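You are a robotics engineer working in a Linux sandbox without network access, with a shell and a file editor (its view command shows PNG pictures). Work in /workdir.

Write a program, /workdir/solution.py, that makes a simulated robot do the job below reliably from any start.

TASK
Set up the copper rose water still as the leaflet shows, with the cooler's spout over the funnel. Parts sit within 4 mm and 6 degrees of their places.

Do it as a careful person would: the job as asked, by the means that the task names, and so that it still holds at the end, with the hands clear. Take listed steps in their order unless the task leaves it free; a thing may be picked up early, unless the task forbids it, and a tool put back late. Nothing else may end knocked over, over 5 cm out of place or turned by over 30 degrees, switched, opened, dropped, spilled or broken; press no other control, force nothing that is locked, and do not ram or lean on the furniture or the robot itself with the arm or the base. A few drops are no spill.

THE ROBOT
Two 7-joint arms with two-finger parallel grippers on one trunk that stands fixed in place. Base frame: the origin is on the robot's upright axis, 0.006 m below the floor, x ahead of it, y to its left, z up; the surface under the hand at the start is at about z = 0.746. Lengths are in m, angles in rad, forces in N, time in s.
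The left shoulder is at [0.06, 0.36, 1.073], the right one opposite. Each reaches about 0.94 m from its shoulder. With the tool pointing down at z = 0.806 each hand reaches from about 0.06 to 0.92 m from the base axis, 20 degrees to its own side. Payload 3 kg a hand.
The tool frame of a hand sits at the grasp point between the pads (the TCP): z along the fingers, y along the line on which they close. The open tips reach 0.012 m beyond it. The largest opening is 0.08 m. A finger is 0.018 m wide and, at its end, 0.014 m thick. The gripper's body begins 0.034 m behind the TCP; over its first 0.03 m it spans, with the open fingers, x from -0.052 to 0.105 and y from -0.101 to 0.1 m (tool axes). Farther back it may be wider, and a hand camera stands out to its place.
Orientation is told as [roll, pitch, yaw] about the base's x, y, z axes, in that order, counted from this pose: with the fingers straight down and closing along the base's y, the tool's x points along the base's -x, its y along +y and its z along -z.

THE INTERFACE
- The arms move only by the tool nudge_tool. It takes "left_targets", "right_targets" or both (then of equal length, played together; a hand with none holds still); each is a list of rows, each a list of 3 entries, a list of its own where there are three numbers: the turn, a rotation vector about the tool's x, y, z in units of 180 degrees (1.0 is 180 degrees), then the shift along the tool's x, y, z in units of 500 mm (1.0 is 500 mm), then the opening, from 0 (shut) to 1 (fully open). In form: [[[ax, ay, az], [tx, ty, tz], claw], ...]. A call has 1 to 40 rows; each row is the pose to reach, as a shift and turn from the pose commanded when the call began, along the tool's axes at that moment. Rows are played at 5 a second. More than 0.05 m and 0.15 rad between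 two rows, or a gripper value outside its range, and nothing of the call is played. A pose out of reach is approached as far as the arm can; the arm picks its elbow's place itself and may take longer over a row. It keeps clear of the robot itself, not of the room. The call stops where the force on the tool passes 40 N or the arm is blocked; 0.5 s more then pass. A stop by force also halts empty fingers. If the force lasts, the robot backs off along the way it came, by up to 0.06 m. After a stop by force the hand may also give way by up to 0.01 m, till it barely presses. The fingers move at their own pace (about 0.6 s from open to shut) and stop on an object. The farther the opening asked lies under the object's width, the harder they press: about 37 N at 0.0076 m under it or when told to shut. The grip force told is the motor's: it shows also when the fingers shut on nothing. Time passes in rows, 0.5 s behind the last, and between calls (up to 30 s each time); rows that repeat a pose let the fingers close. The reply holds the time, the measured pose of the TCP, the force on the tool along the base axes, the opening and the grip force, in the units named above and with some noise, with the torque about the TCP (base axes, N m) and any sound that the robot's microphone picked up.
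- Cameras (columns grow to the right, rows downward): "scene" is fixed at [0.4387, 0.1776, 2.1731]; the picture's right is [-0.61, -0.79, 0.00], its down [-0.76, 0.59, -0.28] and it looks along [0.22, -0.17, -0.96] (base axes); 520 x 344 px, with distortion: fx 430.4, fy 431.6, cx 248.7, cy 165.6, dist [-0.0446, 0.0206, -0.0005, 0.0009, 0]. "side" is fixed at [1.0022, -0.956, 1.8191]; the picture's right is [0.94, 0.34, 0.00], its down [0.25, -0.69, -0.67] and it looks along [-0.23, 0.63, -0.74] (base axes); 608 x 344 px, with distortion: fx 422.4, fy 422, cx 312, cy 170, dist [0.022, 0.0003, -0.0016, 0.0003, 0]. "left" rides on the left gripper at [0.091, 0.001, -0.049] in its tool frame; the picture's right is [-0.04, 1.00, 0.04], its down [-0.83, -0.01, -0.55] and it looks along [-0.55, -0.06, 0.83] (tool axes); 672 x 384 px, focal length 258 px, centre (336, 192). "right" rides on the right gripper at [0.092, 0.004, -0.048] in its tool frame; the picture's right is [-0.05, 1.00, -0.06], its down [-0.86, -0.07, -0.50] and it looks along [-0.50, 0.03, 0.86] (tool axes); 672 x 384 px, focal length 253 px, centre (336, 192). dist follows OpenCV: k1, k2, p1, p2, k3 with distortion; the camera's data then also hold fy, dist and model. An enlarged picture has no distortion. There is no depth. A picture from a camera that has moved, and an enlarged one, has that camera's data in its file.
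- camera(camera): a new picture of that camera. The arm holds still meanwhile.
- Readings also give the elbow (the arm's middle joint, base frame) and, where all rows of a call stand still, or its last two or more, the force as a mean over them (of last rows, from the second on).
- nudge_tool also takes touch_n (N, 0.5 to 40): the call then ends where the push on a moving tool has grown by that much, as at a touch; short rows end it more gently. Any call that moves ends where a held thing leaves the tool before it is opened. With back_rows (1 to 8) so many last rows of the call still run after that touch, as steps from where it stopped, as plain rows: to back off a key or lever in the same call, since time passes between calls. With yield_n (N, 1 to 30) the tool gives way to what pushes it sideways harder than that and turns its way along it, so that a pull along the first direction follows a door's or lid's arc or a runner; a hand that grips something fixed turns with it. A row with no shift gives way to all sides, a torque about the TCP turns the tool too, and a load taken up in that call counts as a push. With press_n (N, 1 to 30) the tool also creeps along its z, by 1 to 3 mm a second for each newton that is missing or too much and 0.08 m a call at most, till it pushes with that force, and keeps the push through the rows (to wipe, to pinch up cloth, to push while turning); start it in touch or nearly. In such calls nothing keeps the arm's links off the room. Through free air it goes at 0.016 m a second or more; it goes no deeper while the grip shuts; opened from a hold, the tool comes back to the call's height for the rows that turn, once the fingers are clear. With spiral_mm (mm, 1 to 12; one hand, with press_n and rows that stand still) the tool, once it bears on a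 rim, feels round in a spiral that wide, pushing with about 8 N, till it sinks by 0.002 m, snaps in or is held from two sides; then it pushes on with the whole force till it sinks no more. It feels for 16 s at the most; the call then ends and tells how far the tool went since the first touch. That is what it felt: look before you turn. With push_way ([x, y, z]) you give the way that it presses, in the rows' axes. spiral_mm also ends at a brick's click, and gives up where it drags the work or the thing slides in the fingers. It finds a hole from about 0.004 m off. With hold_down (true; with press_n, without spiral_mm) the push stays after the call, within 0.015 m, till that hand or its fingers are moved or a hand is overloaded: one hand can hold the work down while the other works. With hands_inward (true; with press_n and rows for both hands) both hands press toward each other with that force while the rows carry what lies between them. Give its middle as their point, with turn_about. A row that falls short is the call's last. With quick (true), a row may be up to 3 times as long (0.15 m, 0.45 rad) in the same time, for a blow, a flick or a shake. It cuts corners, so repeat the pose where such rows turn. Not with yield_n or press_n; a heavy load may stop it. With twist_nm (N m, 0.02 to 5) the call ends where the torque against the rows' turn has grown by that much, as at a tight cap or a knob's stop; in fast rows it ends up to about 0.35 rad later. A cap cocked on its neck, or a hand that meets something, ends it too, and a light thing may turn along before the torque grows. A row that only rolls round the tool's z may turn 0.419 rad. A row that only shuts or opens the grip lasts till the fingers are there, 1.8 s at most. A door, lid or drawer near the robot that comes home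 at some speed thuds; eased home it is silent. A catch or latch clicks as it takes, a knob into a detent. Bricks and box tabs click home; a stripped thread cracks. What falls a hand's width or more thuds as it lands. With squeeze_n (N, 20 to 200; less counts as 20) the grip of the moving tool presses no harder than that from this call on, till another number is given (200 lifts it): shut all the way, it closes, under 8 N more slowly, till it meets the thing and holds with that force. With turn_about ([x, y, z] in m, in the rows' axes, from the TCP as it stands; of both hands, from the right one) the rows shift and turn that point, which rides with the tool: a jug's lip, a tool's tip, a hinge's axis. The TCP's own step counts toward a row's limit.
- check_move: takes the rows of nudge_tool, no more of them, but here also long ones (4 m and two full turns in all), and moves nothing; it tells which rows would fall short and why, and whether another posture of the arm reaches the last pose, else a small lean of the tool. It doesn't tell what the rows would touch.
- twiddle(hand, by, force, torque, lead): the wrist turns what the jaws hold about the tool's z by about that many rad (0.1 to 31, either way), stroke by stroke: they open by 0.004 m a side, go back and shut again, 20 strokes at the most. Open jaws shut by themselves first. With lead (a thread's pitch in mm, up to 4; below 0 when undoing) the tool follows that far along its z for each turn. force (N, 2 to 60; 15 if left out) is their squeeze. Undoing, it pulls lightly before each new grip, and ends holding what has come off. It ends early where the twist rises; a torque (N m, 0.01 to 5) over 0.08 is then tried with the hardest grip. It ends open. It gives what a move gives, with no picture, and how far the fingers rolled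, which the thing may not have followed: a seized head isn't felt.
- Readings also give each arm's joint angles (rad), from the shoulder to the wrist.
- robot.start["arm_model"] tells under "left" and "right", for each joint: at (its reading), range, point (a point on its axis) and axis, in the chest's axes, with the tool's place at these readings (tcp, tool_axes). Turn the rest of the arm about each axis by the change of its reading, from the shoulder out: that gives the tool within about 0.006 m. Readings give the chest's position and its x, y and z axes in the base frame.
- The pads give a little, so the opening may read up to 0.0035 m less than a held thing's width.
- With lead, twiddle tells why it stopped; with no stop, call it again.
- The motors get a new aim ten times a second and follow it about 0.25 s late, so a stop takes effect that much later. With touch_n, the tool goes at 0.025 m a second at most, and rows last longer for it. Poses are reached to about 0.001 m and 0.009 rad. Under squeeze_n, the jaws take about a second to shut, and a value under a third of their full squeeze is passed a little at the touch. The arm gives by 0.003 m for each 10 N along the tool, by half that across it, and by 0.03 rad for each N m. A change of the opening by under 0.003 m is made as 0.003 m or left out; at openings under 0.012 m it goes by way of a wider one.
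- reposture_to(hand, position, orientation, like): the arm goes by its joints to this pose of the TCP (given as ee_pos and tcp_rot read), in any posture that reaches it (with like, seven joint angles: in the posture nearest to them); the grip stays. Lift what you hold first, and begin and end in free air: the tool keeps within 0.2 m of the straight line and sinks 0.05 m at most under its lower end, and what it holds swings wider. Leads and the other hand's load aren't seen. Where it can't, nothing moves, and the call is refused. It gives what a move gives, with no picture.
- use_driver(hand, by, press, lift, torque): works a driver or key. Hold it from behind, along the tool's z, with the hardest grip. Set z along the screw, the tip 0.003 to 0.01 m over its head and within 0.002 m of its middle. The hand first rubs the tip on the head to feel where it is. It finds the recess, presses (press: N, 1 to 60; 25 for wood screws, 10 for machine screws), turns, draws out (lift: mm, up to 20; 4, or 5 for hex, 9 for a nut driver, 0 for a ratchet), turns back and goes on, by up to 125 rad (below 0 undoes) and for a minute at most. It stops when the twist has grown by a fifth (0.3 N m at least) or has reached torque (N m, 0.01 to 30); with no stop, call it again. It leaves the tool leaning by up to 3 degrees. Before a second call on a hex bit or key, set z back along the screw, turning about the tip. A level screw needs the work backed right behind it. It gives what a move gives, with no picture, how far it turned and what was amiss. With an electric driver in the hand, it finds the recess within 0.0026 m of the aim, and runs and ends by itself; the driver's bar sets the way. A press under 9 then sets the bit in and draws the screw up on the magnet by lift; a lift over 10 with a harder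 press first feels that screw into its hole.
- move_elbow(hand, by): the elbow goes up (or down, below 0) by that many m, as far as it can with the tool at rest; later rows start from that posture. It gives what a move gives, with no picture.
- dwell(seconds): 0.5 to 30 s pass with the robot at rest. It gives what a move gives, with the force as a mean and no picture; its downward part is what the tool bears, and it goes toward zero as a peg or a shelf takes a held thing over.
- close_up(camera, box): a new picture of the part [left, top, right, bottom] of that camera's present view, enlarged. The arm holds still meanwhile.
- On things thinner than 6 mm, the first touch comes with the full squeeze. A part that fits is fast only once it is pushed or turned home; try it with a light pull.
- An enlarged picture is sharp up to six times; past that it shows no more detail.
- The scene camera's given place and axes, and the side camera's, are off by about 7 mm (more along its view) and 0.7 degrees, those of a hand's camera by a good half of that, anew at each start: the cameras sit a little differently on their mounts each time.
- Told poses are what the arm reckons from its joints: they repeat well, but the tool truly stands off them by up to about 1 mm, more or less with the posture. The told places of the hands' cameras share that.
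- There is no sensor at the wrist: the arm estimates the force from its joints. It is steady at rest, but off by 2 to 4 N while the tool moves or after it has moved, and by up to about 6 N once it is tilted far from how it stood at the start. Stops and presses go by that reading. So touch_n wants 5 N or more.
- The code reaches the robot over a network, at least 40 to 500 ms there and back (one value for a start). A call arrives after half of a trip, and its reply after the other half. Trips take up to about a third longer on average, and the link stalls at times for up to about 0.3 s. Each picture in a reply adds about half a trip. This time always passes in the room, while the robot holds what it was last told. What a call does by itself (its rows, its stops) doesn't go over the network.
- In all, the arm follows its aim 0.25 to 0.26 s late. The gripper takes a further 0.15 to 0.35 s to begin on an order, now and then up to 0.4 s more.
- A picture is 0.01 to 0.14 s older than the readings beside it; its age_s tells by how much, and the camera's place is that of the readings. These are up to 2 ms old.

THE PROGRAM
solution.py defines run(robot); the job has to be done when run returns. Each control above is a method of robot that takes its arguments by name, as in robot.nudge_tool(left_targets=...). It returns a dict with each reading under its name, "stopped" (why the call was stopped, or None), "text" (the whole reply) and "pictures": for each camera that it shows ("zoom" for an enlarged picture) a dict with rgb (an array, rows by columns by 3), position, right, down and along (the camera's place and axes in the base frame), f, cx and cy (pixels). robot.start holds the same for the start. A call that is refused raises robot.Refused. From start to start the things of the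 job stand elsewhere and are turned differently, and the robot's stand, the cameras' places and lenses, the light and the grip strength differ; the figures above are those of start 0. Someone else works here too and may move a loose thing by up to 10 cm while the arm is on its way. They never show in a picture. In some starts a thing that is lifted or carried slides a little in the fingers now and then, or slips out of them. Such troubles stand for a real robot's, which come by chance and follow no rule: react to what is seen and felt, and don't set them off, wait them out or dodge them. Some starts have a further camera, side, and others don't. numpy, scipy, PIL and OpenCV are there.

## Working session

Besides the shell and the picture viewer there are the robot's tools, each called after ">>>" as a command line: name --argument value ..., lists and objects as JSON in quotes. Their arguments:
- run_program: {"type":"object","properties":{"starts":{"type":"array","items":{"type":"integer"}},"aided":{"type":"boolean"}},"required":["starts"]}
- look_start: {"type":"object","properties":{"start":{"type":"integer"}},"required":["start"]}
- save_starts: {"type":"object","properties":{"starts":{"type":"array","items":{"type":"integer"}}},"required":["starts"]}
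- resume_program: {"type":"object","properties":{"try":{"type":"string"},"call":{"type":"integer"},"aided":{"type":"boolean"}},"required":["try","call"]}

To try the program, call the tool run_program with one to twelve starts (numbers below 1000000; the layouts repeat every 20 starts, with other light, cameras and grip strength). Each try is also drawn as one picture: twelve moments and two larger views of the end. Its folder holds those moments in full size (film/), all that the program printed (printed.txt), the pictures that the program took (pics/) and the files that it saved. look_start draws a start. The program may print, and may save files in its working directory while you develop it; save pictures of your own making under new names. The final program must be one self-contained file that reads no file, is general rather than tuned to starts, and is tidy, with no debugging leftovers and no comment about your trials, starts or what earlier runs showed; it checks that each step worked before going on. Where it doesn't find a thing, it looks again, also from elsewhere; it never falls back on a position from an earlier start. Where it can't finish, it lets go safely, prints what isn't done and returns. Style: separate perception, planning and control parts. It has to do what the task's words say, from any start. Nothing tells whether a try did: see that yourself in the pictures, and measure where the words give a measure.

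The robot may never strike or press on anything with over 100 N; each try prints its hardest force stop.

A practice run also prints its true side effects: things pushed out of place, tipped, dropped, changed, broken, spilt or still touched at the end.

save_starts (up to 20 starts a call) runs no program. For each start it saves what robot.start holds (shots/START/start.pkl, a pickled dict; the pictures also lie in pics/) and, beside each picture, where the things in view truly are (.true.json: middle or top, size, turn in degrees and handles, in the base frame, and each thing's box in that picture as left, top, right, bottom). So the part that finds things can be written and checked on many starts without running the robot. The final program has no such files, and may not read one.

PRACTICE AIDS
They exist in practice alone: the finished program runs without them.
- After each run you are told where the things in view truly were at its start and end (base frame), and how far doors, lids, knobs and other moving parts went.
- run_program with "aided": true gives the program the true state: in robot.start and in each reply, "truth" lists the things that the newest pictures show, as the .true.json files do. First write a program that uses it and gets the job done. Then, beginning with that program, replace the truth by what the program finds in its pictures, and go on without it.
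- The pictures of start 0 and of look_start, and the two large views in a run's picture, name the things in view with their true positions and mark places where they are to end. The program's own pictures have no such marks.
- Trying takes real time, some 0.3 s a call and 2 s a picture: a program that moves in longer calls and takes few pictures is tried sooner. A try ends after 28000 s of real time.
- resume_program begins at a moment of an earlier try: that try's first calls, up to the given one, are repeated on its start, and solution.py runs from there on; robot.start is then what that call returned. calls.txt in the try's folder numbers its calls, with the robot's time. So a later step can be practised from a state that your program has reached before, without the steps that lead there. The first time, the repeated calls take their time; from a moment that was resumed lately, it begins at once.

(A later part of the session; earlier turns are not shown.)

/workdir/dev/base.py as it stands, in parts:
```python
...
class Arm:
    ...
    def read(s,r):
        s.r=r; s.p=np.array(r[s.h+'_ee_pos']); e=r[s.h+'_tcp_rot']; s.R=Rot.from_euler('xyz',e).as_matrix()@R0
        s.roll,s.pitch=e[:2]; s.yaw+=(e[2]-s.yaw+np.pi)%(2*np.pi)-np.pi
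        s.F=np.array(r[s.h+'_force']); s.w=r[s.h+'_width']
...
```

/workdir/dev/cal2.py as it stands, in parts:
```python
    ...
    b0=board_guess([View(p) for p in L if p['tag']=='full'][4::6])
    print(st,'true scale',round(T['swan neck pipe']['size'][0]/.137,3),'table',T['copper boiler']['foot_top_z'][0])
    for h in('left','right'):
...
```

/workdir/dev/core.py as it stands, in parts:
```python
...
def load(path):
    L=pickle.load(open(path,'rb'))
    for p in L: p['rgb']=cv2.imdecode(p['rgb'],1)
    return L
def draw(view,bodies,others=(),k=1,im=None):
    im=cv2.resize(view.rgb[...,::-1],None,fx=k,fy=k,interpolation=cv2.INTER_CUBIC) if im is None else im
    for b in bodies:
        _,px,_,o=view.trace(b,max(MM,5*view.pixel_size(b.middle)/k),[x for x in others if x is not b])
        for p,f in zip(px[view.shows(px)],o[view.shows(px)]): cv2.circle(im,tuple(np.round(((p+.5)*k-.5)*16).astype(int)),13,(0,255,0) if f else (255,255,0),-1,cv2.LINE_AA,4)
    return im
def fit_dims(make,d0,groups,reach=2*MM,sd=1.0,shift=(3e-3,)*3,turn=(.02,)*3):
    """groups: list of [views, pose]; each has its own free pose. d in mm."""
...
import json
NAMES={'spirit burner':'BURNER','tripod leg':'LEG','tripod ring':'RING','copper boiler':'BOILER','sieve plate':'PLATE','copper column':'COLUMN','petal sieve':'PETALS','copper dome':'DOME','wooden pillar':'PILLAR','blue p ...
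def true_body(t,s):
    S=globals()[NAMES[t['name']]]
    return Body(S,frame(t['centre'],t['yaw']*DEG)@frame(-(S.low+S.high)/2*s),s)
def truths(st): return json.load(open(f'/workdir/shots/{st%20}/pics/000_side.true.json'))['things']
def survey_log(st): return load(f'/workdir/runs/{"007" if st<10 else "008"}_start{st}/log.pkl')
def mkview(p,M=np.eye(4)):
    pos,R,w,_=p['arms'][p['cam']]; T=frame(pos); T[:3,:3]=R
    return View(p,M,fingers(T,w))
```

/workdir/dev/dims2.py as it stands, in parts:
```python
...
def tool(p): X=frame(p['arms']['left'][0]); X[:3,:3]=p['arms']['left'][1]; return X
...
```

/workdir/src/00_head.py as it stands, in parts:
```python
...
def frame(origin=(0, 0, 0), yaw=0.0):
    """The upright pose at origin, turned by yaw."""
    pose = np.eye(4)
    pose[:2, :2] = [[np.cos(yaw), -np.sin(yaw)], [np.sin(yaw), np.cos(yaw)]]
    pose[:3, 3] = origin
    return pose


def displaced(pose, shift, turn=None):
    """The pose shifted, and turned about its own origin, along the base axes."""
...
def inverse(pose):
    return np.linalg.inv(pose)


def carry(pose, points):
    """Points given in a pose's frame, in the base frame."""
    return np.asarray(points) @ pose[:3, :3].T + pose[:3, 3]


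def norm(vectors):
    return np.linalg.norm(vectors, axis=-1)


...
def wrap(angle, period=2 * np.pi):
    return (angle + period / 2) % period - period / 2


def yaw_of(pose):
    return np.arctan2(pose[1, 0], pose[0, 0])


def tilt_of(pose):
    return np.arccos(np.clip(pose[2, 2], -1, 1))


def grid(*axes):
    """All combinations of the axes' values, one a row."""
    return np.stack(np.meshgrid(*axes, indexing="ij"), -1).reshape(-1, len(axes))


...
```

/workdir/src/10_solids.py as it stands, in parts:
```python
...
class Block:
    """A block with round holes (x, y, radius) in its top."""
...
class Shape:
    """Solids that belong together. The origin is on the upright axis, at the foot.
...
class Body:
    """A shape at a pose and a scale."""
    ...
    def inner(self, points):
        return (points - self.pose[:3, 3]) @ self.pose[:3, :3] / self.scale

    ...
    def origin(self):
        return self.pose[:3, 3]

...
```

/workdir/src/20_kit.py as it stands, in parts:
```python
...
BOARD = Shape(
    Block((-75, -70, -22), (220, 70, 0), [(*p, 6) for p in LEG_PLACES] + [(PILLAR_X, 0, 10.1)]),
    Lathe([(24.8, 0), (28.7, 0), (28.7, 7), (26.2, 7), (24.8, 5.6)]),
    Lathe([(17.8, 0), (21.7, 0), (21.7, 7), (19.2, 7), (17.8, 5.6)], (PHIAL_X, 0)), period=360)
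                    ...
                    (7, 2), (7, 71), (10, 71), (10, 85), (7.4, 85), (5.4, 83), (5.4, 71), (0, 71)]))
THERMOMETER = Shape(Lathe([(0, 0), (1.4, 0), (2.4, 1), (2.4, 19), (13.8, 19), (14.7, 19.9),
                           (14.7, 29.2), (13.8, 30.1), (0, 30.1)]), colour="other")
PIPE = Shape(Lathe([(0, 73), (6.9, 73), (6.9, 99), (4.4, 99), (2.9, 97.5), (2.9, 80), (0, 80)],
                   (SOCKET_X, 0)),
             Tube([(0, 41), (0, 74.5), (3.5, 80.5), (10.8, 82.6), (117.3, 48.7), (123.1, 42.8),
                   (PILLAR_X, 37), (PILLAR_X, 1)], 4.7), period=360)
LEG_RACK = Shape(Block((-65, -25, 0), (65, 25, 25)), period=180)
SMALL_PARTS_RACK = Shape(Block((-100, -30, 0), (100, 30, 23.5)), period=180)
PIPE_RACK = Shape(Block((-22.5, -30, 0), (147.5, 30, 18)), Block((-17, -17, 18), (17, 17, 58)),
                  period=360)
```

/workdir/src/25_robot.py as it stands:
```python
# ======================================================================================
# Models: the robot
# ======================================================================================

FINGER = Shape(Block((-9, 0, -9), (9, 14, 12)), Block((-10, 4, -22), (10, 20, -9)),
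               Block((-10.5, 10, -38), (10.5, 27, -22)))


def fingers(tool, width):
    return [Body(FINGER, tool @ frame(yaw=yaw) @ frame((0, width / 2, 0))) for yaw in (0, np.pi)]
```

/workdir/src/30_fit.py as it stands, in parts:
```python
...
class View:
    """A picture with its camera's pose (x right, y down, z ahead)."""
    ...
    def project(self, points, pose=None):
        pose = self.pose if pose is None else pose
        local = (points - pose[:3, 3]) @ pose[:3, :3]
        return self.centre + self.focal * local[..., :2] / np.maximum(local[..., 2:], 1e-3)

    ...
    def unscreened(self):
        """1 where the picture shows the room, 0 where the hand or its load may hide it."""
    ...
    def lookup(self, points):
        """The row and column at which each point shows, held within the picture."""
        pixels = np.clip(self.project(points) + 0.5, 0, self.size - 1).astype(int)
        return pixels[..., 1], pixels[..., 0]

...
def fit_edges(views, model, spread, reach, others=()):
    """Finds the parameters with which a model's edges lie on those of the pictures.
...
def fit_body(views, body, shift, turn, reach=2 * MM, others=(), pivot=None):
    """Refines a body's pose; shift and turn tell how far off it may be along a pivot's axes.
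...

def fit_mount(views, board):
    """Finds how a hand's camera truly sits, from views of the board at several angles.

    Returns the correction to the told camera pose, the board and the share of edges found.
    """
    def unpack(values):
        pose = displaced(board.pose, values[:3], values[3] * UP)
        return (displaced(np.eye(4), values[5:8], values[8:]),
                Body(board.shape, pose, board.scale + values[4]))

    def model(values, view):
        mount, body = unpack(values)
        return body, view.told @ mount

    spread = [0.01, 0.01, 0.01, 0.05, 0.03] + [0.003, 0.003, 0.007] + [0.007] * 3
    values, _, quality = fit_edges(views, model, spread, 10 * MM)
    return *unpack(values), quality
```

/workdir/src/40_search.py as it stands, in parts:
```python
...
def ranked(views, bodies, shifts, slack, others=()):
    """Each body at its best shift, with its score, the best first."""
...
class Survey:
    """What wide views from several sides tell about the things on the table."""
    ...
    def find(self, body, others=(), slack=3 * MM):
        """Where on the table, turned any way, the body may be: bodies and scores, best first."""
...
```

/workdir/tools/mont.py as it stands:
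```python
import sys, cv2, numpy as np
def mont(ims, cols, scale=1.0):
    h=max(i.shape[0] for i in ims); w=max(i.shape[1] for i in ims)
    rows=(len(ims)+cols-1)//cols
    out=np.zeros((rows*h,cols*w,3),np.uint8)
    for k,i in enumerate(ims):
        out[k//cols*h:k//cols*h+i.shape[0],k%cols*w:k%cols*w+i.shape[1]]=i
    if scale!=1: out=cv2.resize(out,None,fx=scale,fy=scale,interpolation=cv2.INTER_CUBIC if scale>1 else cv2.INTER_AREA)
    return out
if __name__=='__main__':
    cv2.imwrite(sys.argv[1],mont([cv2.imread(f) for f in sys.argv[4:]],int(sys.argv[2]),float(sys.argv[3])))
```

View /tmp/m.png

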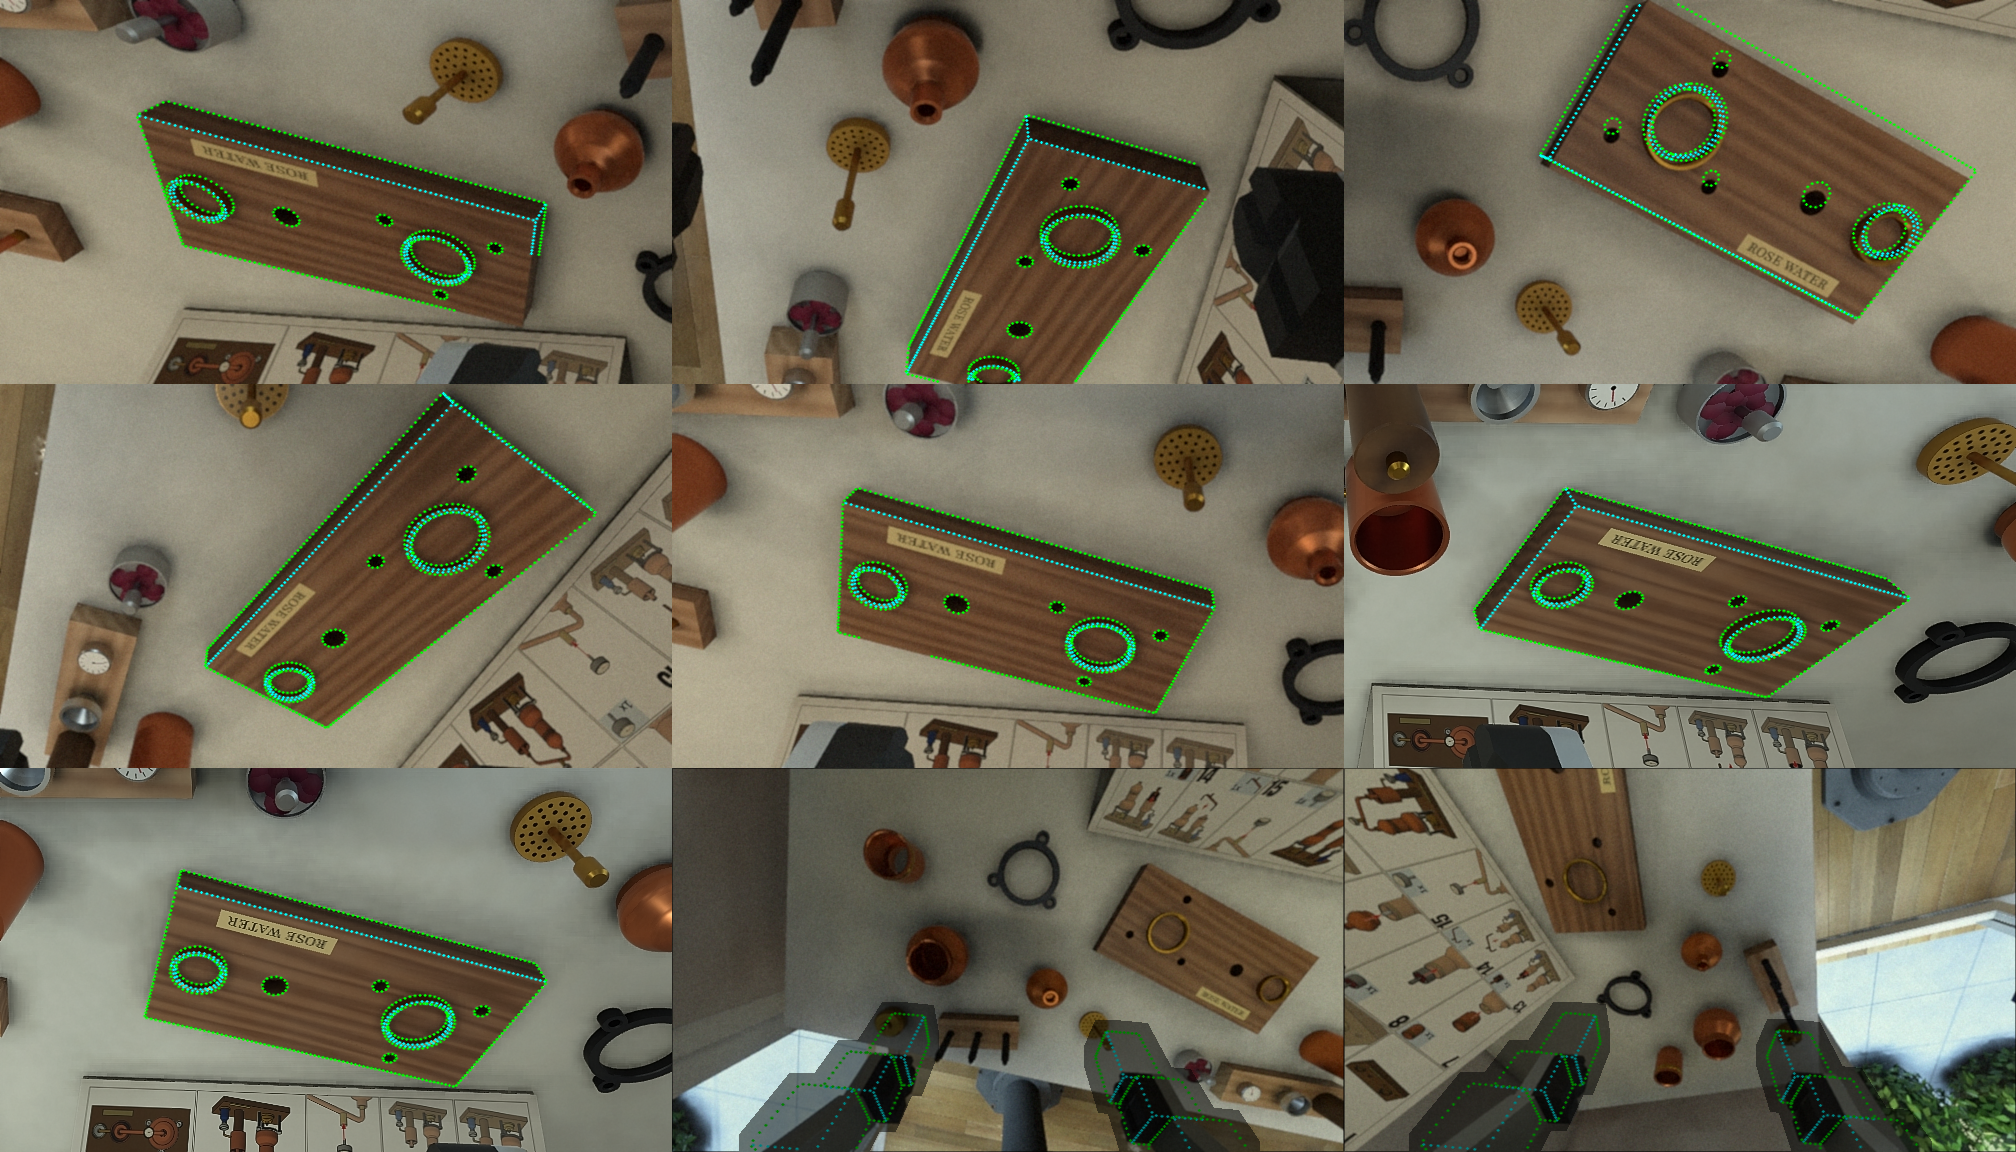

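```bash
cd /workdir && cat > /tmp/v.py <<'E'
import sys,time; sys.path.insert(0,'dev')
from core import *
B=pickle.load(open('dev/boards.pkl','rb'))
G=[]
for st in (0,1,2,5,6,8,9,10,12,13):
    L=survey_log(st)
    for h in ('left','right'):
        p=[p for p in L if p['tag']=='full' and p['cam']==h][4]; pos,R,w,_=p['arms'][h]; T=frame(pos); T[:3,:3]=R
        G.append([[View(p,B[st,h][0])],T,1.0])
def make(d): return Shape(Block((d[0],40+d[2],d[4]),(d[1],40+d[3],d[5])),Block((d[0],-40-d[3],d[4]),(d[1],-40-d[2],d[5])))
d,e,bs,Q=fit_dims(make,[-9,9,0,14,-9,12],G,reach=4*MM,shift=(.0005,)*3,turn=(0,)*3,sd=3.)
print(d,e,Q); print(np.array([(inverse(g[1])@b.pose)[:3,3]*1e3 for g,b in zip(G,bs)]).T)
ims=[draw(g[0][0],[b],k=4)[700:1400,700:2200] for g,b in list(zip(G,bs))[2:4]]
cv2.imwrite('/tmp/m.png',mont(ims,1))
E
python3 /tmp/v.py
```

```text
[-7.53  6.98 -0.28 15.57 -8.56 11.43] [1.14 0.97 0.47 0.66 0.48 0.71] [0.6  0.77 0.61 0.62 0.57 0.55 0.56 0.58 0.59 0.44 0.57 0.55 0.59 0.61 0.58 0.55 0.55 0.59 0.6  0.58]
[[ 0.64 -0.06  0.1  -0.37  0.4  -0.02 -0.38  0.36 -0.44  0.02  0.15 -0.28 -0.26  0.36  0.16  0.06  0.22 -0.16 -0.52 -0.01]
 [ 0.6   0.09  0.02  0.05  0.29 -0.25 -0.06 -0.16 -0.24  0.    0.45  0.09  0.14 -0.12  0.05 -0.28  0.46 -0.11  0.47 -0.04]
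 [ 0.2   0.89  0.23 -1.05  0.9   0.22 -0.17 -0.06  0.08  0.18 -0.27  0.22  0.32 -0.44 -0.74  0.15 -0.66 -0.08 -0.1   0.17]]
```

View /tmp/m.png

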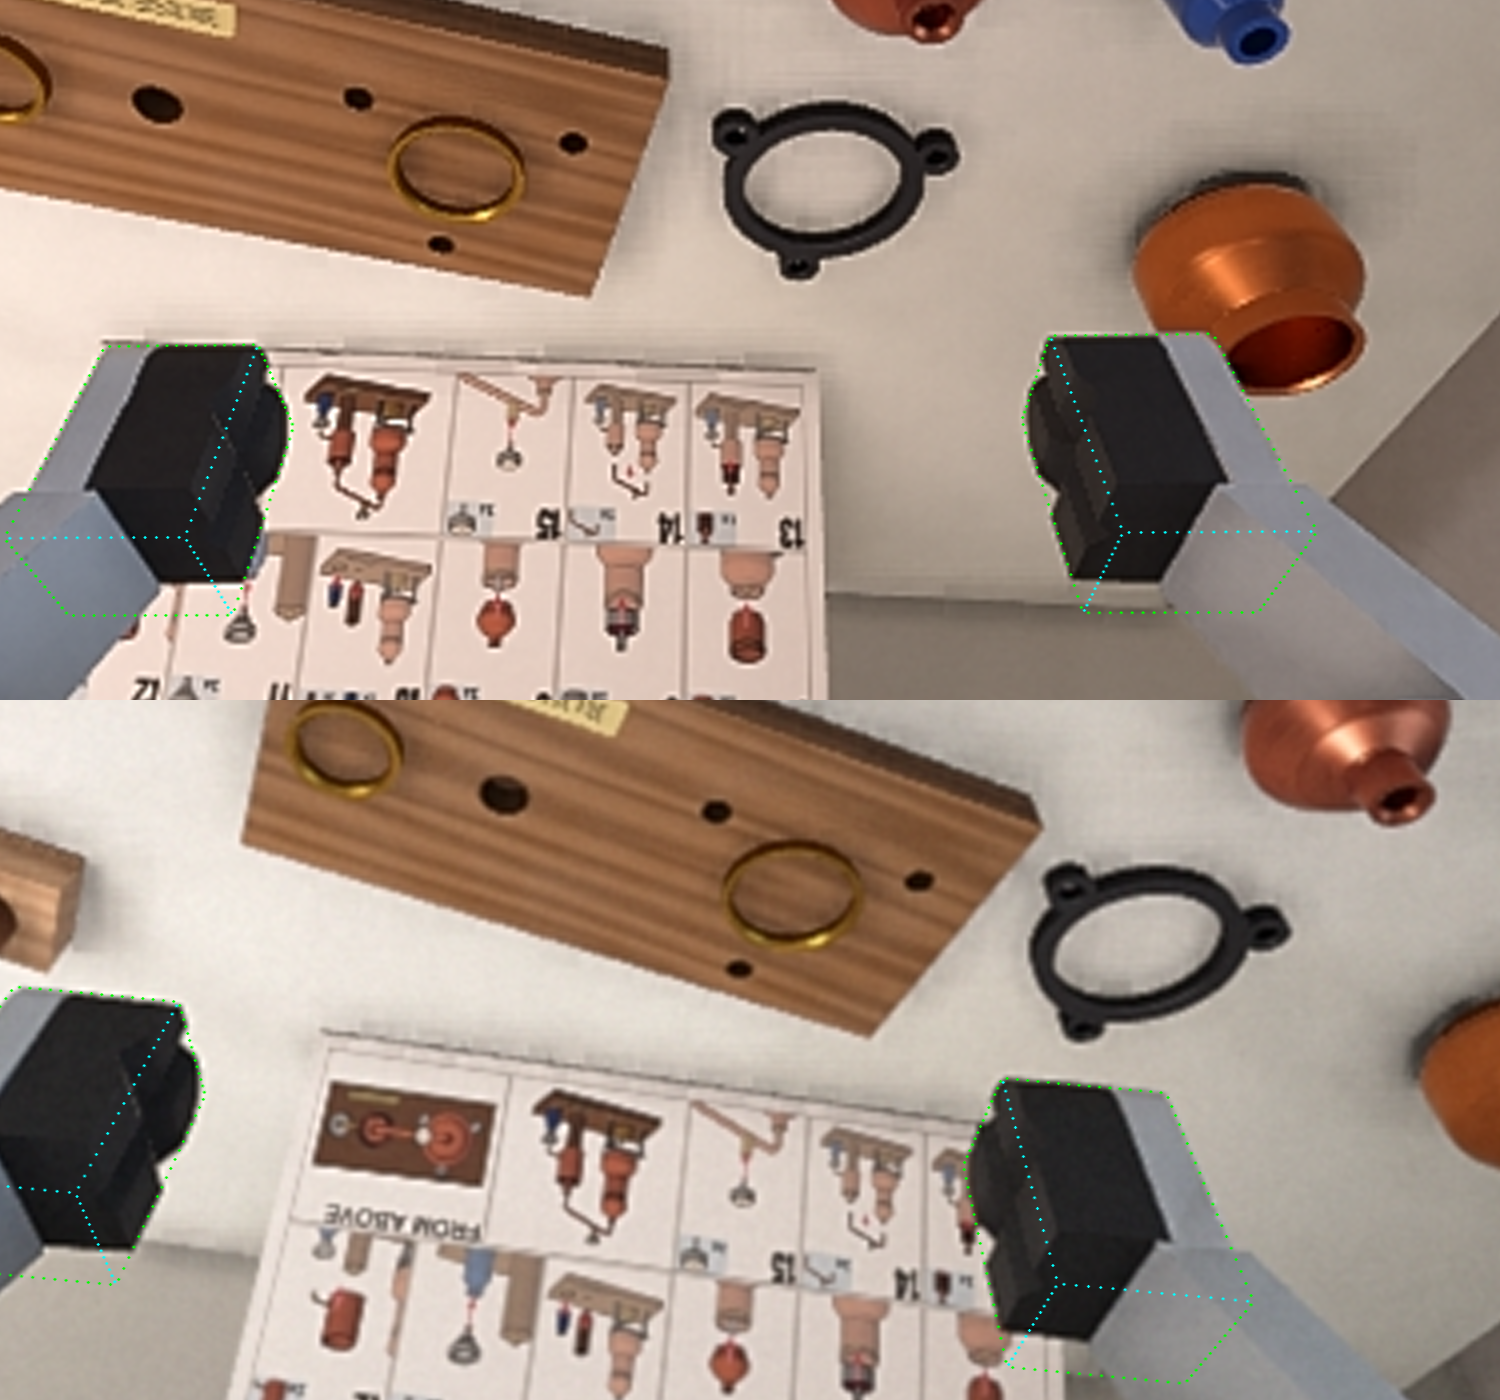

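```bash
cd /workdir && cat > /tmp/v.py <<'E'
import sys,time; sys.path.insert(0,'dev')
from core import *
B=pickle.load(open('dev/boards.pkl','rb'))
G=[]
for st in (0,1,2,4,5,6,8,9,10,11,12,13,16,17,19):
    L=survey_log(st)
    for h in ('left','right'):
        p=[p for p in L if p['tag']=='full' and p['cam']==h][4]; pos,R,w,_=p['arms'][h]; T=frame(pos); T[:3,:3]=R
        G.append([[View(p,B[st,h][0])],T,1.0])
def make(d): return Shape(Block((-d[0],40+d[1],d[4]),(d[0],40+d[2],d[5])),Block((-d[0],-40-d[2],d[4]),(d[0],-40-d[1],d[5])),Block((-d[0],40+d[2]+.001,d[4]),(d[0],40+d[3],d[5])),Block((-d[0],-40-d[3],d[4]),(d[0],-40.001-d[2],d[5])))
d,e,bs,Q=fit_dims(make,[8,0,10,15,-5,11.5],G,reach=2*MM,shift=(.0005,)*3,turn=(0,)*3,sd=3.)
print(d,e,Q); print(np.array([(inverse(g[1])@b.pose)[:3,3]*1e3 for g,b in zip(G,bs)]).T)
ims=[draw(g[0][0],[b],k=3)[560:940,500:1650] for g,b in list(zip(G,bs))[2:3]]
# leaflet
st=1; L=survey_log(st); z=B[st,'left'][1][2,3]-.022
V=[mkview(p,B[st,p['cam']][0]) for p in L if p['tag']=='full']
def ground(v,px):
    r=v.pose[:3,:3]@np.r_[(np.array(px)-v.centre)/v.focal,1]; return v.eye+r*(z-v.eye[2])/r[2]
a,b=ground(V[4],((700+105)/4,(700+342)/4)),ground(V[4],((700+820)/4,(700+367)/4)); print(a*1e3,b*1e3,norm(a-b))
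for tilt in (40,45,50):
  S=Shape(Block((0,-norm(a-b)*500,0),(330,norm(a-b)*500,2)))
  P=frame((a+b)/2,np.arctan2(*(b-a)[1::-1])-np.pi/2)@displaced(np.eye(4),0,[0,-tilt*DEG,0])
  for k,i in enumerate((2,5,9,11)):
    if tilt==40: ims.append(draw(V[i],[Body(S,P)]))
    else: draw(V[i],[Body(S,P)],im=ims[1+k])
cv2.imwrite('/tmp/m.png',np.vstack([np.pad(ims[0],((0,0),(0,194),(0,0))),mont(ims[1:],2)]))
E
python3 /tmp/v.py
```

```text
[ 9.35  0.37  8.99 13.98 -4.74  9.69] [0.04 0.05 0.05 0.07 0.1  0.11] [0.7  0.72 0.66 0.66 0.65 0.62 0.68 0.65 0.64 0.67 0.68 0.66 0.66 0.63 0.67 0.66 0.66 0.61 0.66 0.69 0.67 0.65 0.61 0.69 0.62 0.65 0.63 0.65 0.67 0.63]
[[ 0.67 -0.13  0.06 -0.44  0.24 -0.24  0.09 -0.31 -0.53  0.42 -0.5  -0.01  0.2  -0.28 -0.4   0.41  0.15 -0.19  0.26  0.64  0.11  0.01 -0.64  0.02  0.47  0.07 -0.33
  -0.14  0.27 -0.11]
 [ 0.64  0.1   0.    0.06  0.27 -0.2   0.32  0.19 -0.04 -0.18 -0.27 -0.04  0.46  0.13  0.13 -0.1   0.05 -0.21  0.28  0.32  0.47 -0.    0.44 -0.03  0.03  0.3   0.09
  -0.27  0.7   0.29]
 [ 0.23  1.12  0.28 -0.93  1.3   0.59 -0.04 -1.6   0.02 -0.02  0.04 -1.44 -0.27  0.27  0.49 -0.52 -0.8   0.54  0.46  0.18 -0.6  -0.26  0.11  0.22  0.12  0.84 -0.98
  -0.73  1.06  0.29]]
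[ 973.72 -279.75  743.07] [1001.6   108.67  743.07] 0.3894215147681069
```

View /tmp/m.png

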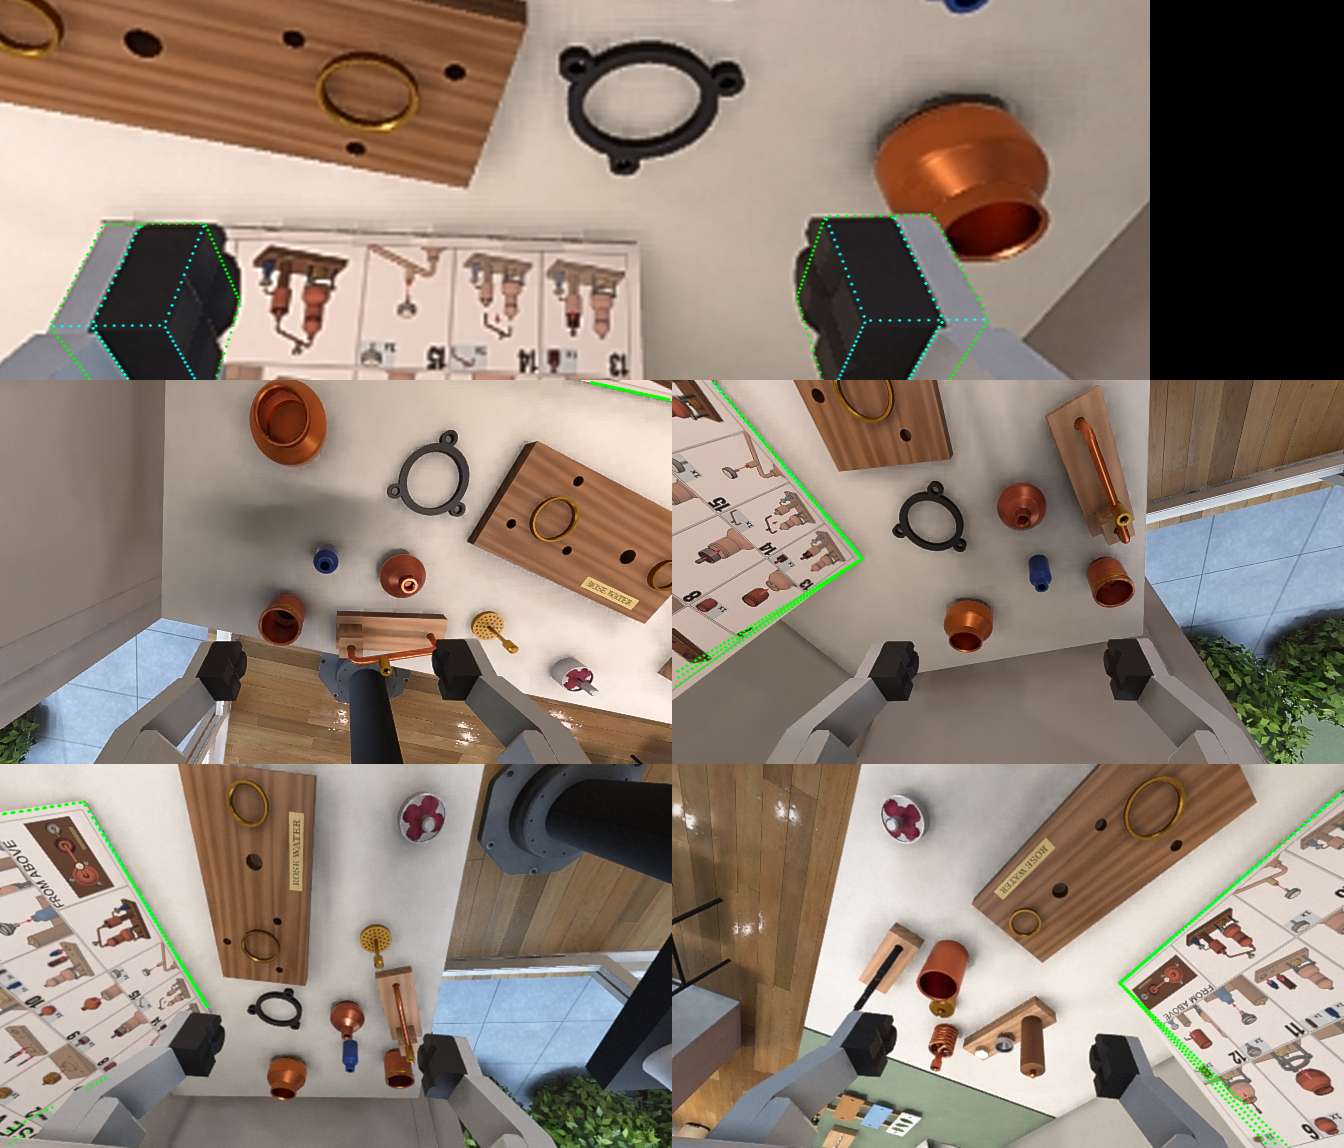

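```bash
cd /workdir && cat > /tmp/v.py <<'E'
import sys,time; sys.path.insert(0,'dev')
from core import *
B=pickle.load(open('dev/boards.pkl','rb'))
st=1; L=survey_log(st); z=B[st,'left'][1][2,3]-.022
V=[mkview(p,B[st,p['cam']][0]) for p in L if p['tag']=='full']
a,b=np.array([ 973.72,-279.75,743.07])*MM,np.array([1001.6,108.67,743.07])*MM
def rect(v,tilt,dx=0):
  P=frame((a+b)/2,np.arctan2(*(b-a)[1::-1])-np.pi/2)@displaced(np.eye(4),[dx,0,0],[0,-tilt*DEG,0])
  X=carry(P,grid(np.arange(340,-20,-1)*MM,np.arange(220,-220,-1)*MM,[0])).reshape(360,440,3)
  return cv2.remap(v.rgb,v.project(X).astype(np.float32),None,1),v.unscreened[v.lookup(X)]
R=[]
for tilt in range(30,66,1):
  for dx in np.arange(-6,7,2)*MM:
    (i1,m1),(i2,m2)=rect(V[4],tilt,dx),rect(V[11],tilt,dx); m=(m1*m2)>0; m[:,:30]=0;m[:,-30:]=0;m[-25:]=0;m[:60]=0
    R.append((np.corrcoef(i1[m][:,1],i2[m][:,1])[0,1],tilt,dx))
print(sorted(R)[-3:]); _,tilt,dx=max(R)
cv2.imwrite('/tmp/m.png',mont([rect(v,tilt,dx)[0][...,::-1] for v in (V[3],V[11],View(L[0]))],3))
E
python3 /tmp/v.py
```

```text
[(np.float64(0.96310109912384), 59, np.float64(-0.006)), (np.float64(0.9631740847600102), 61, np.float64(-0.004)), (np.float64(0.9702573320668134), 60, np.float64(-0.006))]
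```

View /tmp/m.png

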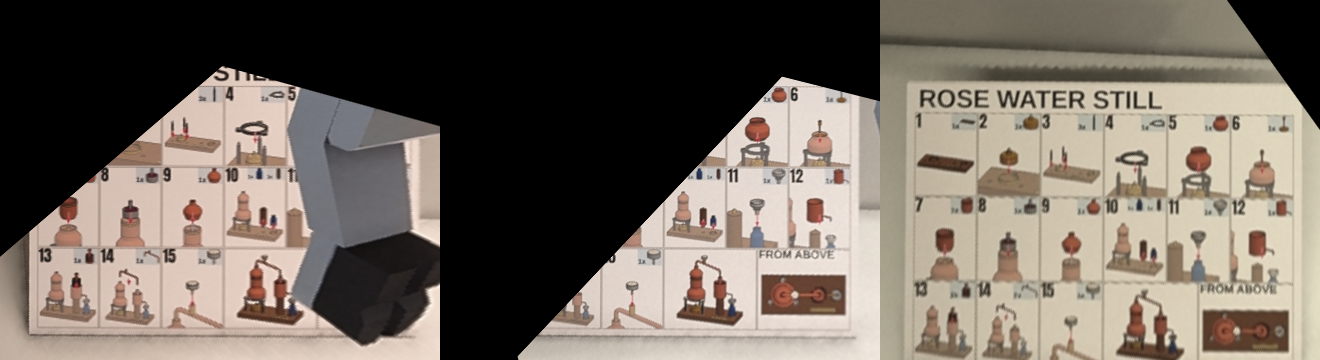

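```bash
cd /workdir && python3 - <<'E'
s=open('src/30_fit.py').read()
s=s[:s.index('def fit_mount')].rstrip()+'\n'
open('src/30_fit.py','w').write(s)
s=open('src/20_kit.py').read()
s=s[:s.index('PIPE_RACK =')]+'''PIPE_RACK = Shape(Block((-22.5, -30, -4), (147.5, 30, 14)), Block((-17, -17, 14), (17, 17, 54)))
RACKED_PIPE = Shape(*PIPE.solids, *PIPE_RACK.solids, period=360)
LEAFLET = Shape(Block((4, -193, -4), (288, 193, 0)), Block((12, -186, -1), (93, 186, 0)),
                Block((173, -186, -1), (254, 186, 0)), colour="other")
LEAFLET_LEAN = 60 * DEG
'''
open('src/20_kit.py','w').write(s)
s=open('src/25_robot.py').read()
s=s.replace('''

def fingers''','''OPEN_FINGERTIPS = Shape(*(Block((-9.3, min(ys), -4.7), (9.3, max(ys), 9.7))
                          for ys in ((40.4, 49), (49, 54), (-40.4, -49), (-49, -54))))


def fingers''')
open('src/25_robot.py','w').write(s)
E
cat > src/45_calib.py <<'E'
# ======================================================================================
# Perception: how a hand's camera truly sits
# ======================================================================================


def fingertip_view(pictures):
    """A blend of pictures from one hand, in which only its own fingers stay sharp."""
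    return View({**pictures[0], "rgb": np.median([picture["rgb"] for picture in pictures], 0)})


def rough_mount(view, fingertips):
    """The shift of the camera that puts the fingertips where the picture shows them."""
    across = np.arange(-10, 11) * MM
    shifts = grid(across, across, 2.4 * across) @ view.pose[:3, :3].T
    (seen, _), = ranked([view], [fingertips], shifts, MM)
    return frame((fingertips.origin - seen.origin) @ view.pose[:3, :3])


def fit_mount(board_views, board, finger_view, fingertips, rough):
    """The correction to the told camera pose, the board, and the share of edges found."""
    def fit(start):
        def unpack(values):
            pose = displaced(start.pose, values[:3], values[3] * UP)
            return displaced(rough, values[5:8], values[8:]), Body(BOARD, pose, start.scale + values[4])

        def model(values, view):
            mount, body = unpack(values)
            return fingertips if view is finger_view else body, view.told @ mount

        spread = [0.01, 0.01, 0.01, 0.05, 0.03] + [0.001] * 3 + [0.007] * 3
        values, _, quality = fit_edges([*board_views, finger_view], model, spread, 10 * MM)
        return *unpack(values), quality

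    return max((fit(Body(BOARD, displaced(board.pose, rise * UP), board.scale * growth))
                for rise in (-8 * MM, 0, 8 * MM) for growth in (0.98, 1.02)),
               key=lambda result: result[2])
E
cat > dev/cal3.py <<'E'
from core import *
import time
B={}
for st in range(20):
    L=survey_log(st); T={t['name']:t for t in truths(st)}; o=[]
    for h in('left','right'):
        F=[p for p in L if p['tag']=='full' and p['cam']==h]; fv=fingertip_view(F); pos,R,w,_=F[0]['arms'][h]; tool=frame(pos); tool[:3,:3]=R
        tips=Body(OPEN_FINGERTIPS,tool); M0=rough_mount(fv,tips)
        S=Survey([mkview(p,M0) for p in F],.742)
        R=S.find(Body(BOARD,frame([0,0,.742+.021]),.96),slack=5*MM)
        V=[mkview(p,M0) for p in L if p['tag']=='cal' and p['cam']==h]
        M,b,q=fit_mount(V,R[0][0],fv,tips,M0)
        o+=[(M0-M)[:3,3]*1e3,round(b.origin[2]*1e3-22*b.scale-T['copper boiler']['foot_top_z'][0]*1e3,1),round(b.scale,4),round(q,2)]
        B[st,h]=(M,b.pose,b.scale)
    print(st,*o)
pickle.dump(B,open('dev/boards.pkl','wb'))
E
python3 dev/cal3.py
```

```text
0 [-0.45  0.47 -0.91] -0.9 0.9587 0.89 [-1.21 -2.28 -3.85] 1.0 0.9567 0.87
1 [-0.27  0.23 -0.31] -0.8 0.9951 0.91 [-0.03 -0.87 -0.51] -1.4 0.9959 0.87
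2 [-0.29 -1.97 -4.05] -0.0 0.9621 0.88 [-0.19 -0.09 -0.86] -0.5 0.964 0.9
3 [-0.32 -0.66 -1.29] 0.8 0.9268 0.89 [ 0.05  1.25 -0.67] 0.5 0.9257 0.91
4 [-0.26  0.99 -1.66] 0.4 0.9727 0.92 [-0.27 -0.04  0.07] 0.2 0.9722 0.83
5 [-0.75 -0.43 -1.62] 0.0 0.9461 0.88 [-0.93  0.76  0.8 ] -1.0 0.9464 0.9
6 [-0.45 -0.21 -1.66] -0.5 0.9767 0.92 [-0.1   0.69 -0.85] -0.8 0.9768 0.92
7 [-1.   -0.43 -1.11] -0.7 0.9847 0.88 [-0.35 -0.45 -0.48] -0.0 0.9829 0.79
8 [-1.18 -0.46 -0.77] -1.3 0.9248 0.86 [ 0.29  0.01 -1.19] 0.1 0.9233 0.85
9 [ 0.57 -1.16 -1.75] 0.2 0.9662 0.9 [-0.3   0.47 -0.2 ] 0.3 0.9667 0.89
10 [-0.1  -0.2  -0.34] 0.4 0.9775 0.9 [-0.59 -1.97 -4.93] 0.2 0.9759 0.86
11 [-0.92 -0.42 -0.41] 0.1 0.9442 0.88 [ 0.44 -0.57 -3.19] -0.8 0.9448 0.85
12 [ 0.32 -0.78 -0.81] 0.2 0.9743 0.85 [-0.05  1.41  0.46] -0.8 0.9745 0.91
13 [-0.75 -0.94 -2.04] -0.6 0.9834 0.9 [ 0.52 -0.74 -1.83] -0.4 0.9834 0.88
14 [0.51 0.39 0.47] -0.9 0.9766 0.85 [0.45 0.65 0.09] 1.1 0.9769 0.8
15 [-0.01 -0.87 -1.53] 0.4 0.9273 0.88 [-1.16  0.09 -0.16] -0.8 0.9309 0.9
16 [ 0.5  -1.29 -3.94] 1.0 0.9357 0.87 [ 0.37 -0.62 -1.28] 0.4 0.9342 0.86
17 [-0.17 -0.3  -0.25] -0.4 0.9505 0.87 [0.72 0.25 0.27] 0.6 0.9488 0.92
18 [-0.51  1.59  0.77] -0.6 0.9502 0.76 [-0.01 -0.05  0.45] -1.0 0.9492 0.91
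19 [-0.32 -0.2  -2.12] 0.1 0.944 0.88 [ 1.2  -0.69  0.04] -0.2 0.9445 0.86
```

```bash
cd /workdir && cat > dev/det.py <<'E'
from core import *
import time
B=pickle.load(open('dev/boards.pkl','rb'))
ims=[]
for st in map(int,sys.argv[2:]):
    L=survey_log(st); t0=time.time()
    board=Body(BOARD,B[st,'left'][1],(B[st,'left'][2]+B[st,'right'][2])/2); s=board.scale; z=board.origin[2]-.022*s
    T={NAMES[t['name']]:true_body(t,s) for t in truths(st)}; T['RACKED_PIPE']=T['PIPE']
    S=Survey([mkview(p,B[st,p['cam']][0]) for p in L if p['tag']=='full'],z)
    known={'BOARD':board}; out=[]
    R=S.find(Body(LEAFLET,displaced(frame([0,0,z]),0,[0,-LEAFLET_LEAN,0]),s),[board],5*MM); known['LEAFLET']=R[0][0]
    out.append(f'leaf {R[0][1]:.2f} {R[0][0].origin[:2]} {yaw_of(R[0][0].pose)/DEG:.0f}')
    for n in 'BOILER RACKED_PIPE SMALL_PARTS_RACK LEG_RACK COOLER COLUMN DOME COIL BURNER PLATE PHIAL RING PETALS'.split():
        R=S.find(Body(globals()[n],frame([0,0,z+.004*(n=='RACKED_PIPE')]),s),list(known.values())); b=R[0][0]; known[n]=b
        second=max([r[1] for r in R if norm(r[0].middle-b.middle)>.02]+[0])
        e=norm((b.origin-T[n].origin)[:2])*1e3 if n in T else 0
        ey=wrap(yaw_of(b.pose)-yaw_of(T[n].pose),b.shape.period)/DEG if n in T and b.shape.period else 0
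        if 'RACK' in n or e>3 or abs(ey)>5 or n=='PETALS': out.append(f'{n[:5].lower()} {R[0][1]*100:.0f}/{second*100:.0f}'+(f' ERR{e:.0f}' if e>3 else '')+(f' YAW{ey:.0f}' if abs(ey)>5 else ''))
    for n,zz in (('PILLAR',8),('FUNNEL',11),('THERMOMETER',5)):
        r=known['SMALL_PARTS_RACK']
        (b,q),=ranked(S.views,[Body(globals()[n],r.pose@frame([0,0,zz*MM]),s)],grid(np.arange(-90,91,2)*MM,np.arange(-6,7,2)*MM,[0])@r.pose[:3,:3].T,2*MM,[r])
        b,_=fit_body(S.views,b,[.003]*3,[0]*3,3*MM,[r]); known[n]=b
        out.append(f'{q:.2f}{(r.inner(b.origin)*1e3).round()[[0,2]]}')
    print(st,round(time.time()-t0),' '.join(out),flush=True)
    pickle.dump({n:b.pose for n,b in known.items()},open(f'dev/known{st}.pkl','wb'))
    ims.append(draw(S.views[10],list(known.values())))
cv2.imwrite(f'/tmp/{sys.argv[1]}.png',mont(ims[:9],3))
E
(python3 dev/det.py a 0 1 2 3 4 5 6 7 8 9 > /tmp/a.txt & python3 dev/det.py b 10 11 12 13 14 15 16 17 18 19 > /tmp/b.txt; wait; cat /tmp/a.txt /tmp/b.txt)
```

```text
0 22 leaf 0.19 [1.03 0.02] 170 racke 68/0 small 58/0 leg_r 61/0 petal 32/30 ERR789 0.76[65.  8.] 0.69[-5. 11.] 0.68[-70.   5.]
1 22 leaf 0.42 [ 0.98 -0.09] -4 racke 73/0 small 63/0 leg_r 65/29 petal 64/7 0.76[65.  6.] 0.72[-5. 10.] 0.67[-70.   4.]
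2 22 leaf 0.16 [ 0.93 -0.09] -21 racke 64/0 small 59/0 leg_r 63/0 petal 54/30 0.75[65.  7.] 0.65[-5. 11.] 0.74[-70.   5.]
3 22 leaf 0.37 [ 0.94 -0.14] 2 racke 71/0 small 61/0 leg_r 65/41 petal 62/23 0.73[65.  7.] 0.75[-5. 11.] 0.76[-70.   5.]
4 22 leaf 0.24 [ 1.02 -0.23] -180 racke 68/0 small 55/0 leg_r 63/0 petal 60/36 0.72[65.  6.] 0.73[-5. 11.] 0.68[-69.   5.]
5 22 leaf 0.29 [0.95 0.01] -5 racke 69/0 small 60/23 leg_r 67/0 petal 50/33 0.74[65.  6.] 0.46[-5. 11.] 0.55[-70.   5.]
6 21 leaf 0.22 [1.14 0.05] 178 racke 69/0 small 57/31 leg_r 60/41 petal 63/33 0.76[-65.   7.] 0.78[ 5. 11.] 0.82[70.  5.]
7 22 leaf 0.20 [1.02 0.06] -180 racke 64/0 small 51/0 leg_r 53/0 petal 60/25 0.72[66.  8.] 0.72[-4. 12.] 0.73[-69.   5.]
8 20 leaf 0.17 [ 1.02 -0.17] -170 racke 64/0 small 56/0 leg_r 48/28 petal 54/31 0.77[65.  8.] 0.72[-5. 12.] 0.76[-70.   6.]
9 21 leaf 0.17 [ 1.02 -0.22] -170 racke 56/0 small 42/25 leg_r 66/0 petal 60/29 0.78[65.  7.] 0.74[-5. 11.] 0.83[-70.   5.]
10 23 leaf 0.26 [ 1.02 -0.07] -171 racke 70/0 small 54/19 leg_r 58/0 petal 58/36 0.74[-65.   7.] 0.77[ 5. 12.] 0.80[70.  6.]
11 22 leaf 0.14 [ 1.1  -0.11] -159 racke 68/0 small 48/0 leg_r 45/20 petal 58/26 0.72[-65.   6.] 0.77[ 5. 10.] 0.83[70.  5.]
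12 21 leaf 0.17 [1.12 0.04] -179 racke 70/0 small 56/0 leg_r 61/0 petal 64/23 0.76[-65.   6.] 0.68[ 5. 11.] 0.76[70.  5.]
13 23 leaf 0.17 [ 1.01 -0.09] -170 racke 59/0 small 57/0 leg_r 60/0 petal 62/25 0.74[65.  7.] 0.68[-5. 11.] 0.69[-70.   5.]
14 23 leaf 0.20 [ 1.03 -0.2 ] 170 racke 63/0 small 56/0 leg_r 55/24 petal 59/30 0.74[-65.   9.] 0.68[ 5. 12.] 0.76[71.  6.]
15 21 leaf 0.30 [1.04 0.  ] -178 racke 67/0 small 57/22 leg_r 58/0 ring 9/0 ERR472 YAW45 petal 36/34 ERR438 0.75[65.  6.] 0.67[-5. 10.] 0.75[-70.   4.]
16 21 leaf 0.16 [1.03 0.13] -171 racke 65/0 small 57/0 leg_r 57/0 petal 56/27 0.73[65.  7.] 0.73[-5. 12.] 0.80[-70.   5.]
17 22 leaf 0.33 [0.97 0.03] 10 racke 68/0 small 57/0 leg_r 66/0 petal 21/20 ERR418 0.74[65.  8.] 0.54[-5. 11.] 0.57[-70.   5.]
18 21 leaf 0.31 [ 0.96 -0.09] 0 racke 65/0 small 55/0 leg_r 57/0 colum 77/32 ERR4 ring 52/0 ERR3 petal 62/30 0.75[-65.   7.] 0.71[ 5. 10.] 0.81[70.  5.]
19 20 leaf 0.21 [1.03 0.01] -180 racke 69/0 small 55/0 leg_r 54/27 petal 54/34 0.71[-65.   7.] 0.74[ 5. 11.] 0.79[71.  5.]
```

```bash
cd /workdir && cat > /tmp/v.py <<'E'
import sys,time; sys.path.insert(0,'dev')
from core import *
B=pickle.load(open('dev/boards.pkl','rb'))
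ims=[]
for st in range(20):
    L=survey_log(st); s=B[st,'left'][2]; z=B[st,'left'][1][2,3]-.022*s
    V=[mkview(p,B[st,p['cam']][0]) for p in L if p['tag']=='full']; t=time.time()
    lean=displaced(np.eye(4),0,[0,-LEAFLET_LEAN,0])
    R=ranked(V,[Body(LEAFLET,frame([.98,0,z],a*DEG)@lean) for a in range(-21,22,3)],grid(np.arange(-.13,.13,.006),np.arange(-.33,.33,.03),[0]),5*MM)
    b=R[0][0]
    R=ranked(V,[Body(LEAFLET,b.pose,k) for k in np.arange(.88,1.1,.02)],grid(np.arange(-.009,.01,.003),np.arange(-.04,.04,.003),[0]),3*MM)
    b,q=fit_body(V,R[0][0],(.005,.005,0),(0,.05,.05),5*MM,pivot=frame(R[0][0].origin,yaw_of(b.pose)))
    print(st,round(s,2),round(b.scale,2),round(R[0][1],2),round(q,2),b.origin[:2],round(yaw_of(b.pose)/DEG),round(tilt_of(b.pose)/DEG),round(time.time()-t,1))
    if st==18:
        M,P,s=B[st,'left']; print(M[:3,3]*1e3,Rotation.from_matrix(M[:3,:3]).as_rotvec()*1e3)
        for p in [p for p in L if p['tag']=='cal' and p['cam']=='left']: ims.append(draw(mkview(p,M),[Body(BOARD,P,s)]))
        ims.append(draw(View([p for p in L if p['tag']=='full'][4],M),[b,*V[4].screens]))
cv2.imwrite('/tmp/m.png',mont(ims,3))
E
python3 /tmp/v.py
```

```text
0 0.96 1.04 0.7 0.62 [0.99 0.03] -18 61 3.0
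1 1.0 1.0 0.71 0.62 [ 0.98 -0.09] -5 61 2.6
2 0.96 1.1 0.62 0.56 [ 0.93 -0.15] -2 61 2.6
3 0.93 1.1 0.73 0.6 [ 0.94 -0.18] 2 62 2.6
4 0.97 1.04 0.67 0.51 [ 1.   -0.24] -3 63 2.6
5 0.95 1.08 0.7 0.59 [0.96 0.04] -7 61 2.6
6 0.98 1.1 0.55 0.39 [0.97 0.02] -3 62 2.5
7 0.98 1.04 0.62 0.41 [1.   0.06] 4 60 2.6
8 0.92 1.1 0.68 0.56 [ 0.96 -0.14] -7 62 2.5
9 0.97 0.88 0.58 0.43 [ 0.96 -0.12] -15 62 2.5
10 0.98 1.02 0.69 0.62 [ 1.01 -0.08] 9 61 2.5
11 0.94 1.1 0.76 0.65 [ 0.97 -0.14] -4 61 2.5
12 0.97 1.02 0.64 0.5 [0.96 0.03] -8 61 2.5
13 0.98 1.04 0.77 0.62 [ 0.95 -0.08] 7 60 2.5
14 0.98 1.1 0.54 0.44 [ 0.98 -0.18] -11 62 2.6
15 0.93 1.1 0.75 0.7 [1.03 0.03] 2 61 2.4
16 0.94 1.1 0.63 0.33 [0.98 0.09] 0 58 2.5
17 0.95 1.1 0.52 0.37 [ 0.98 -0.01] 6 61 2.7
18 0.95 1.1 0.71 0.54 [ 0.96 -0.06] 1 62 2.5
[-0.49 -6.59 -0.77] [  1.65  -3.74 -12.03]
19 0.94 1.04 0.78 0.7 [0.99 0.02] 6 61 2.4
```

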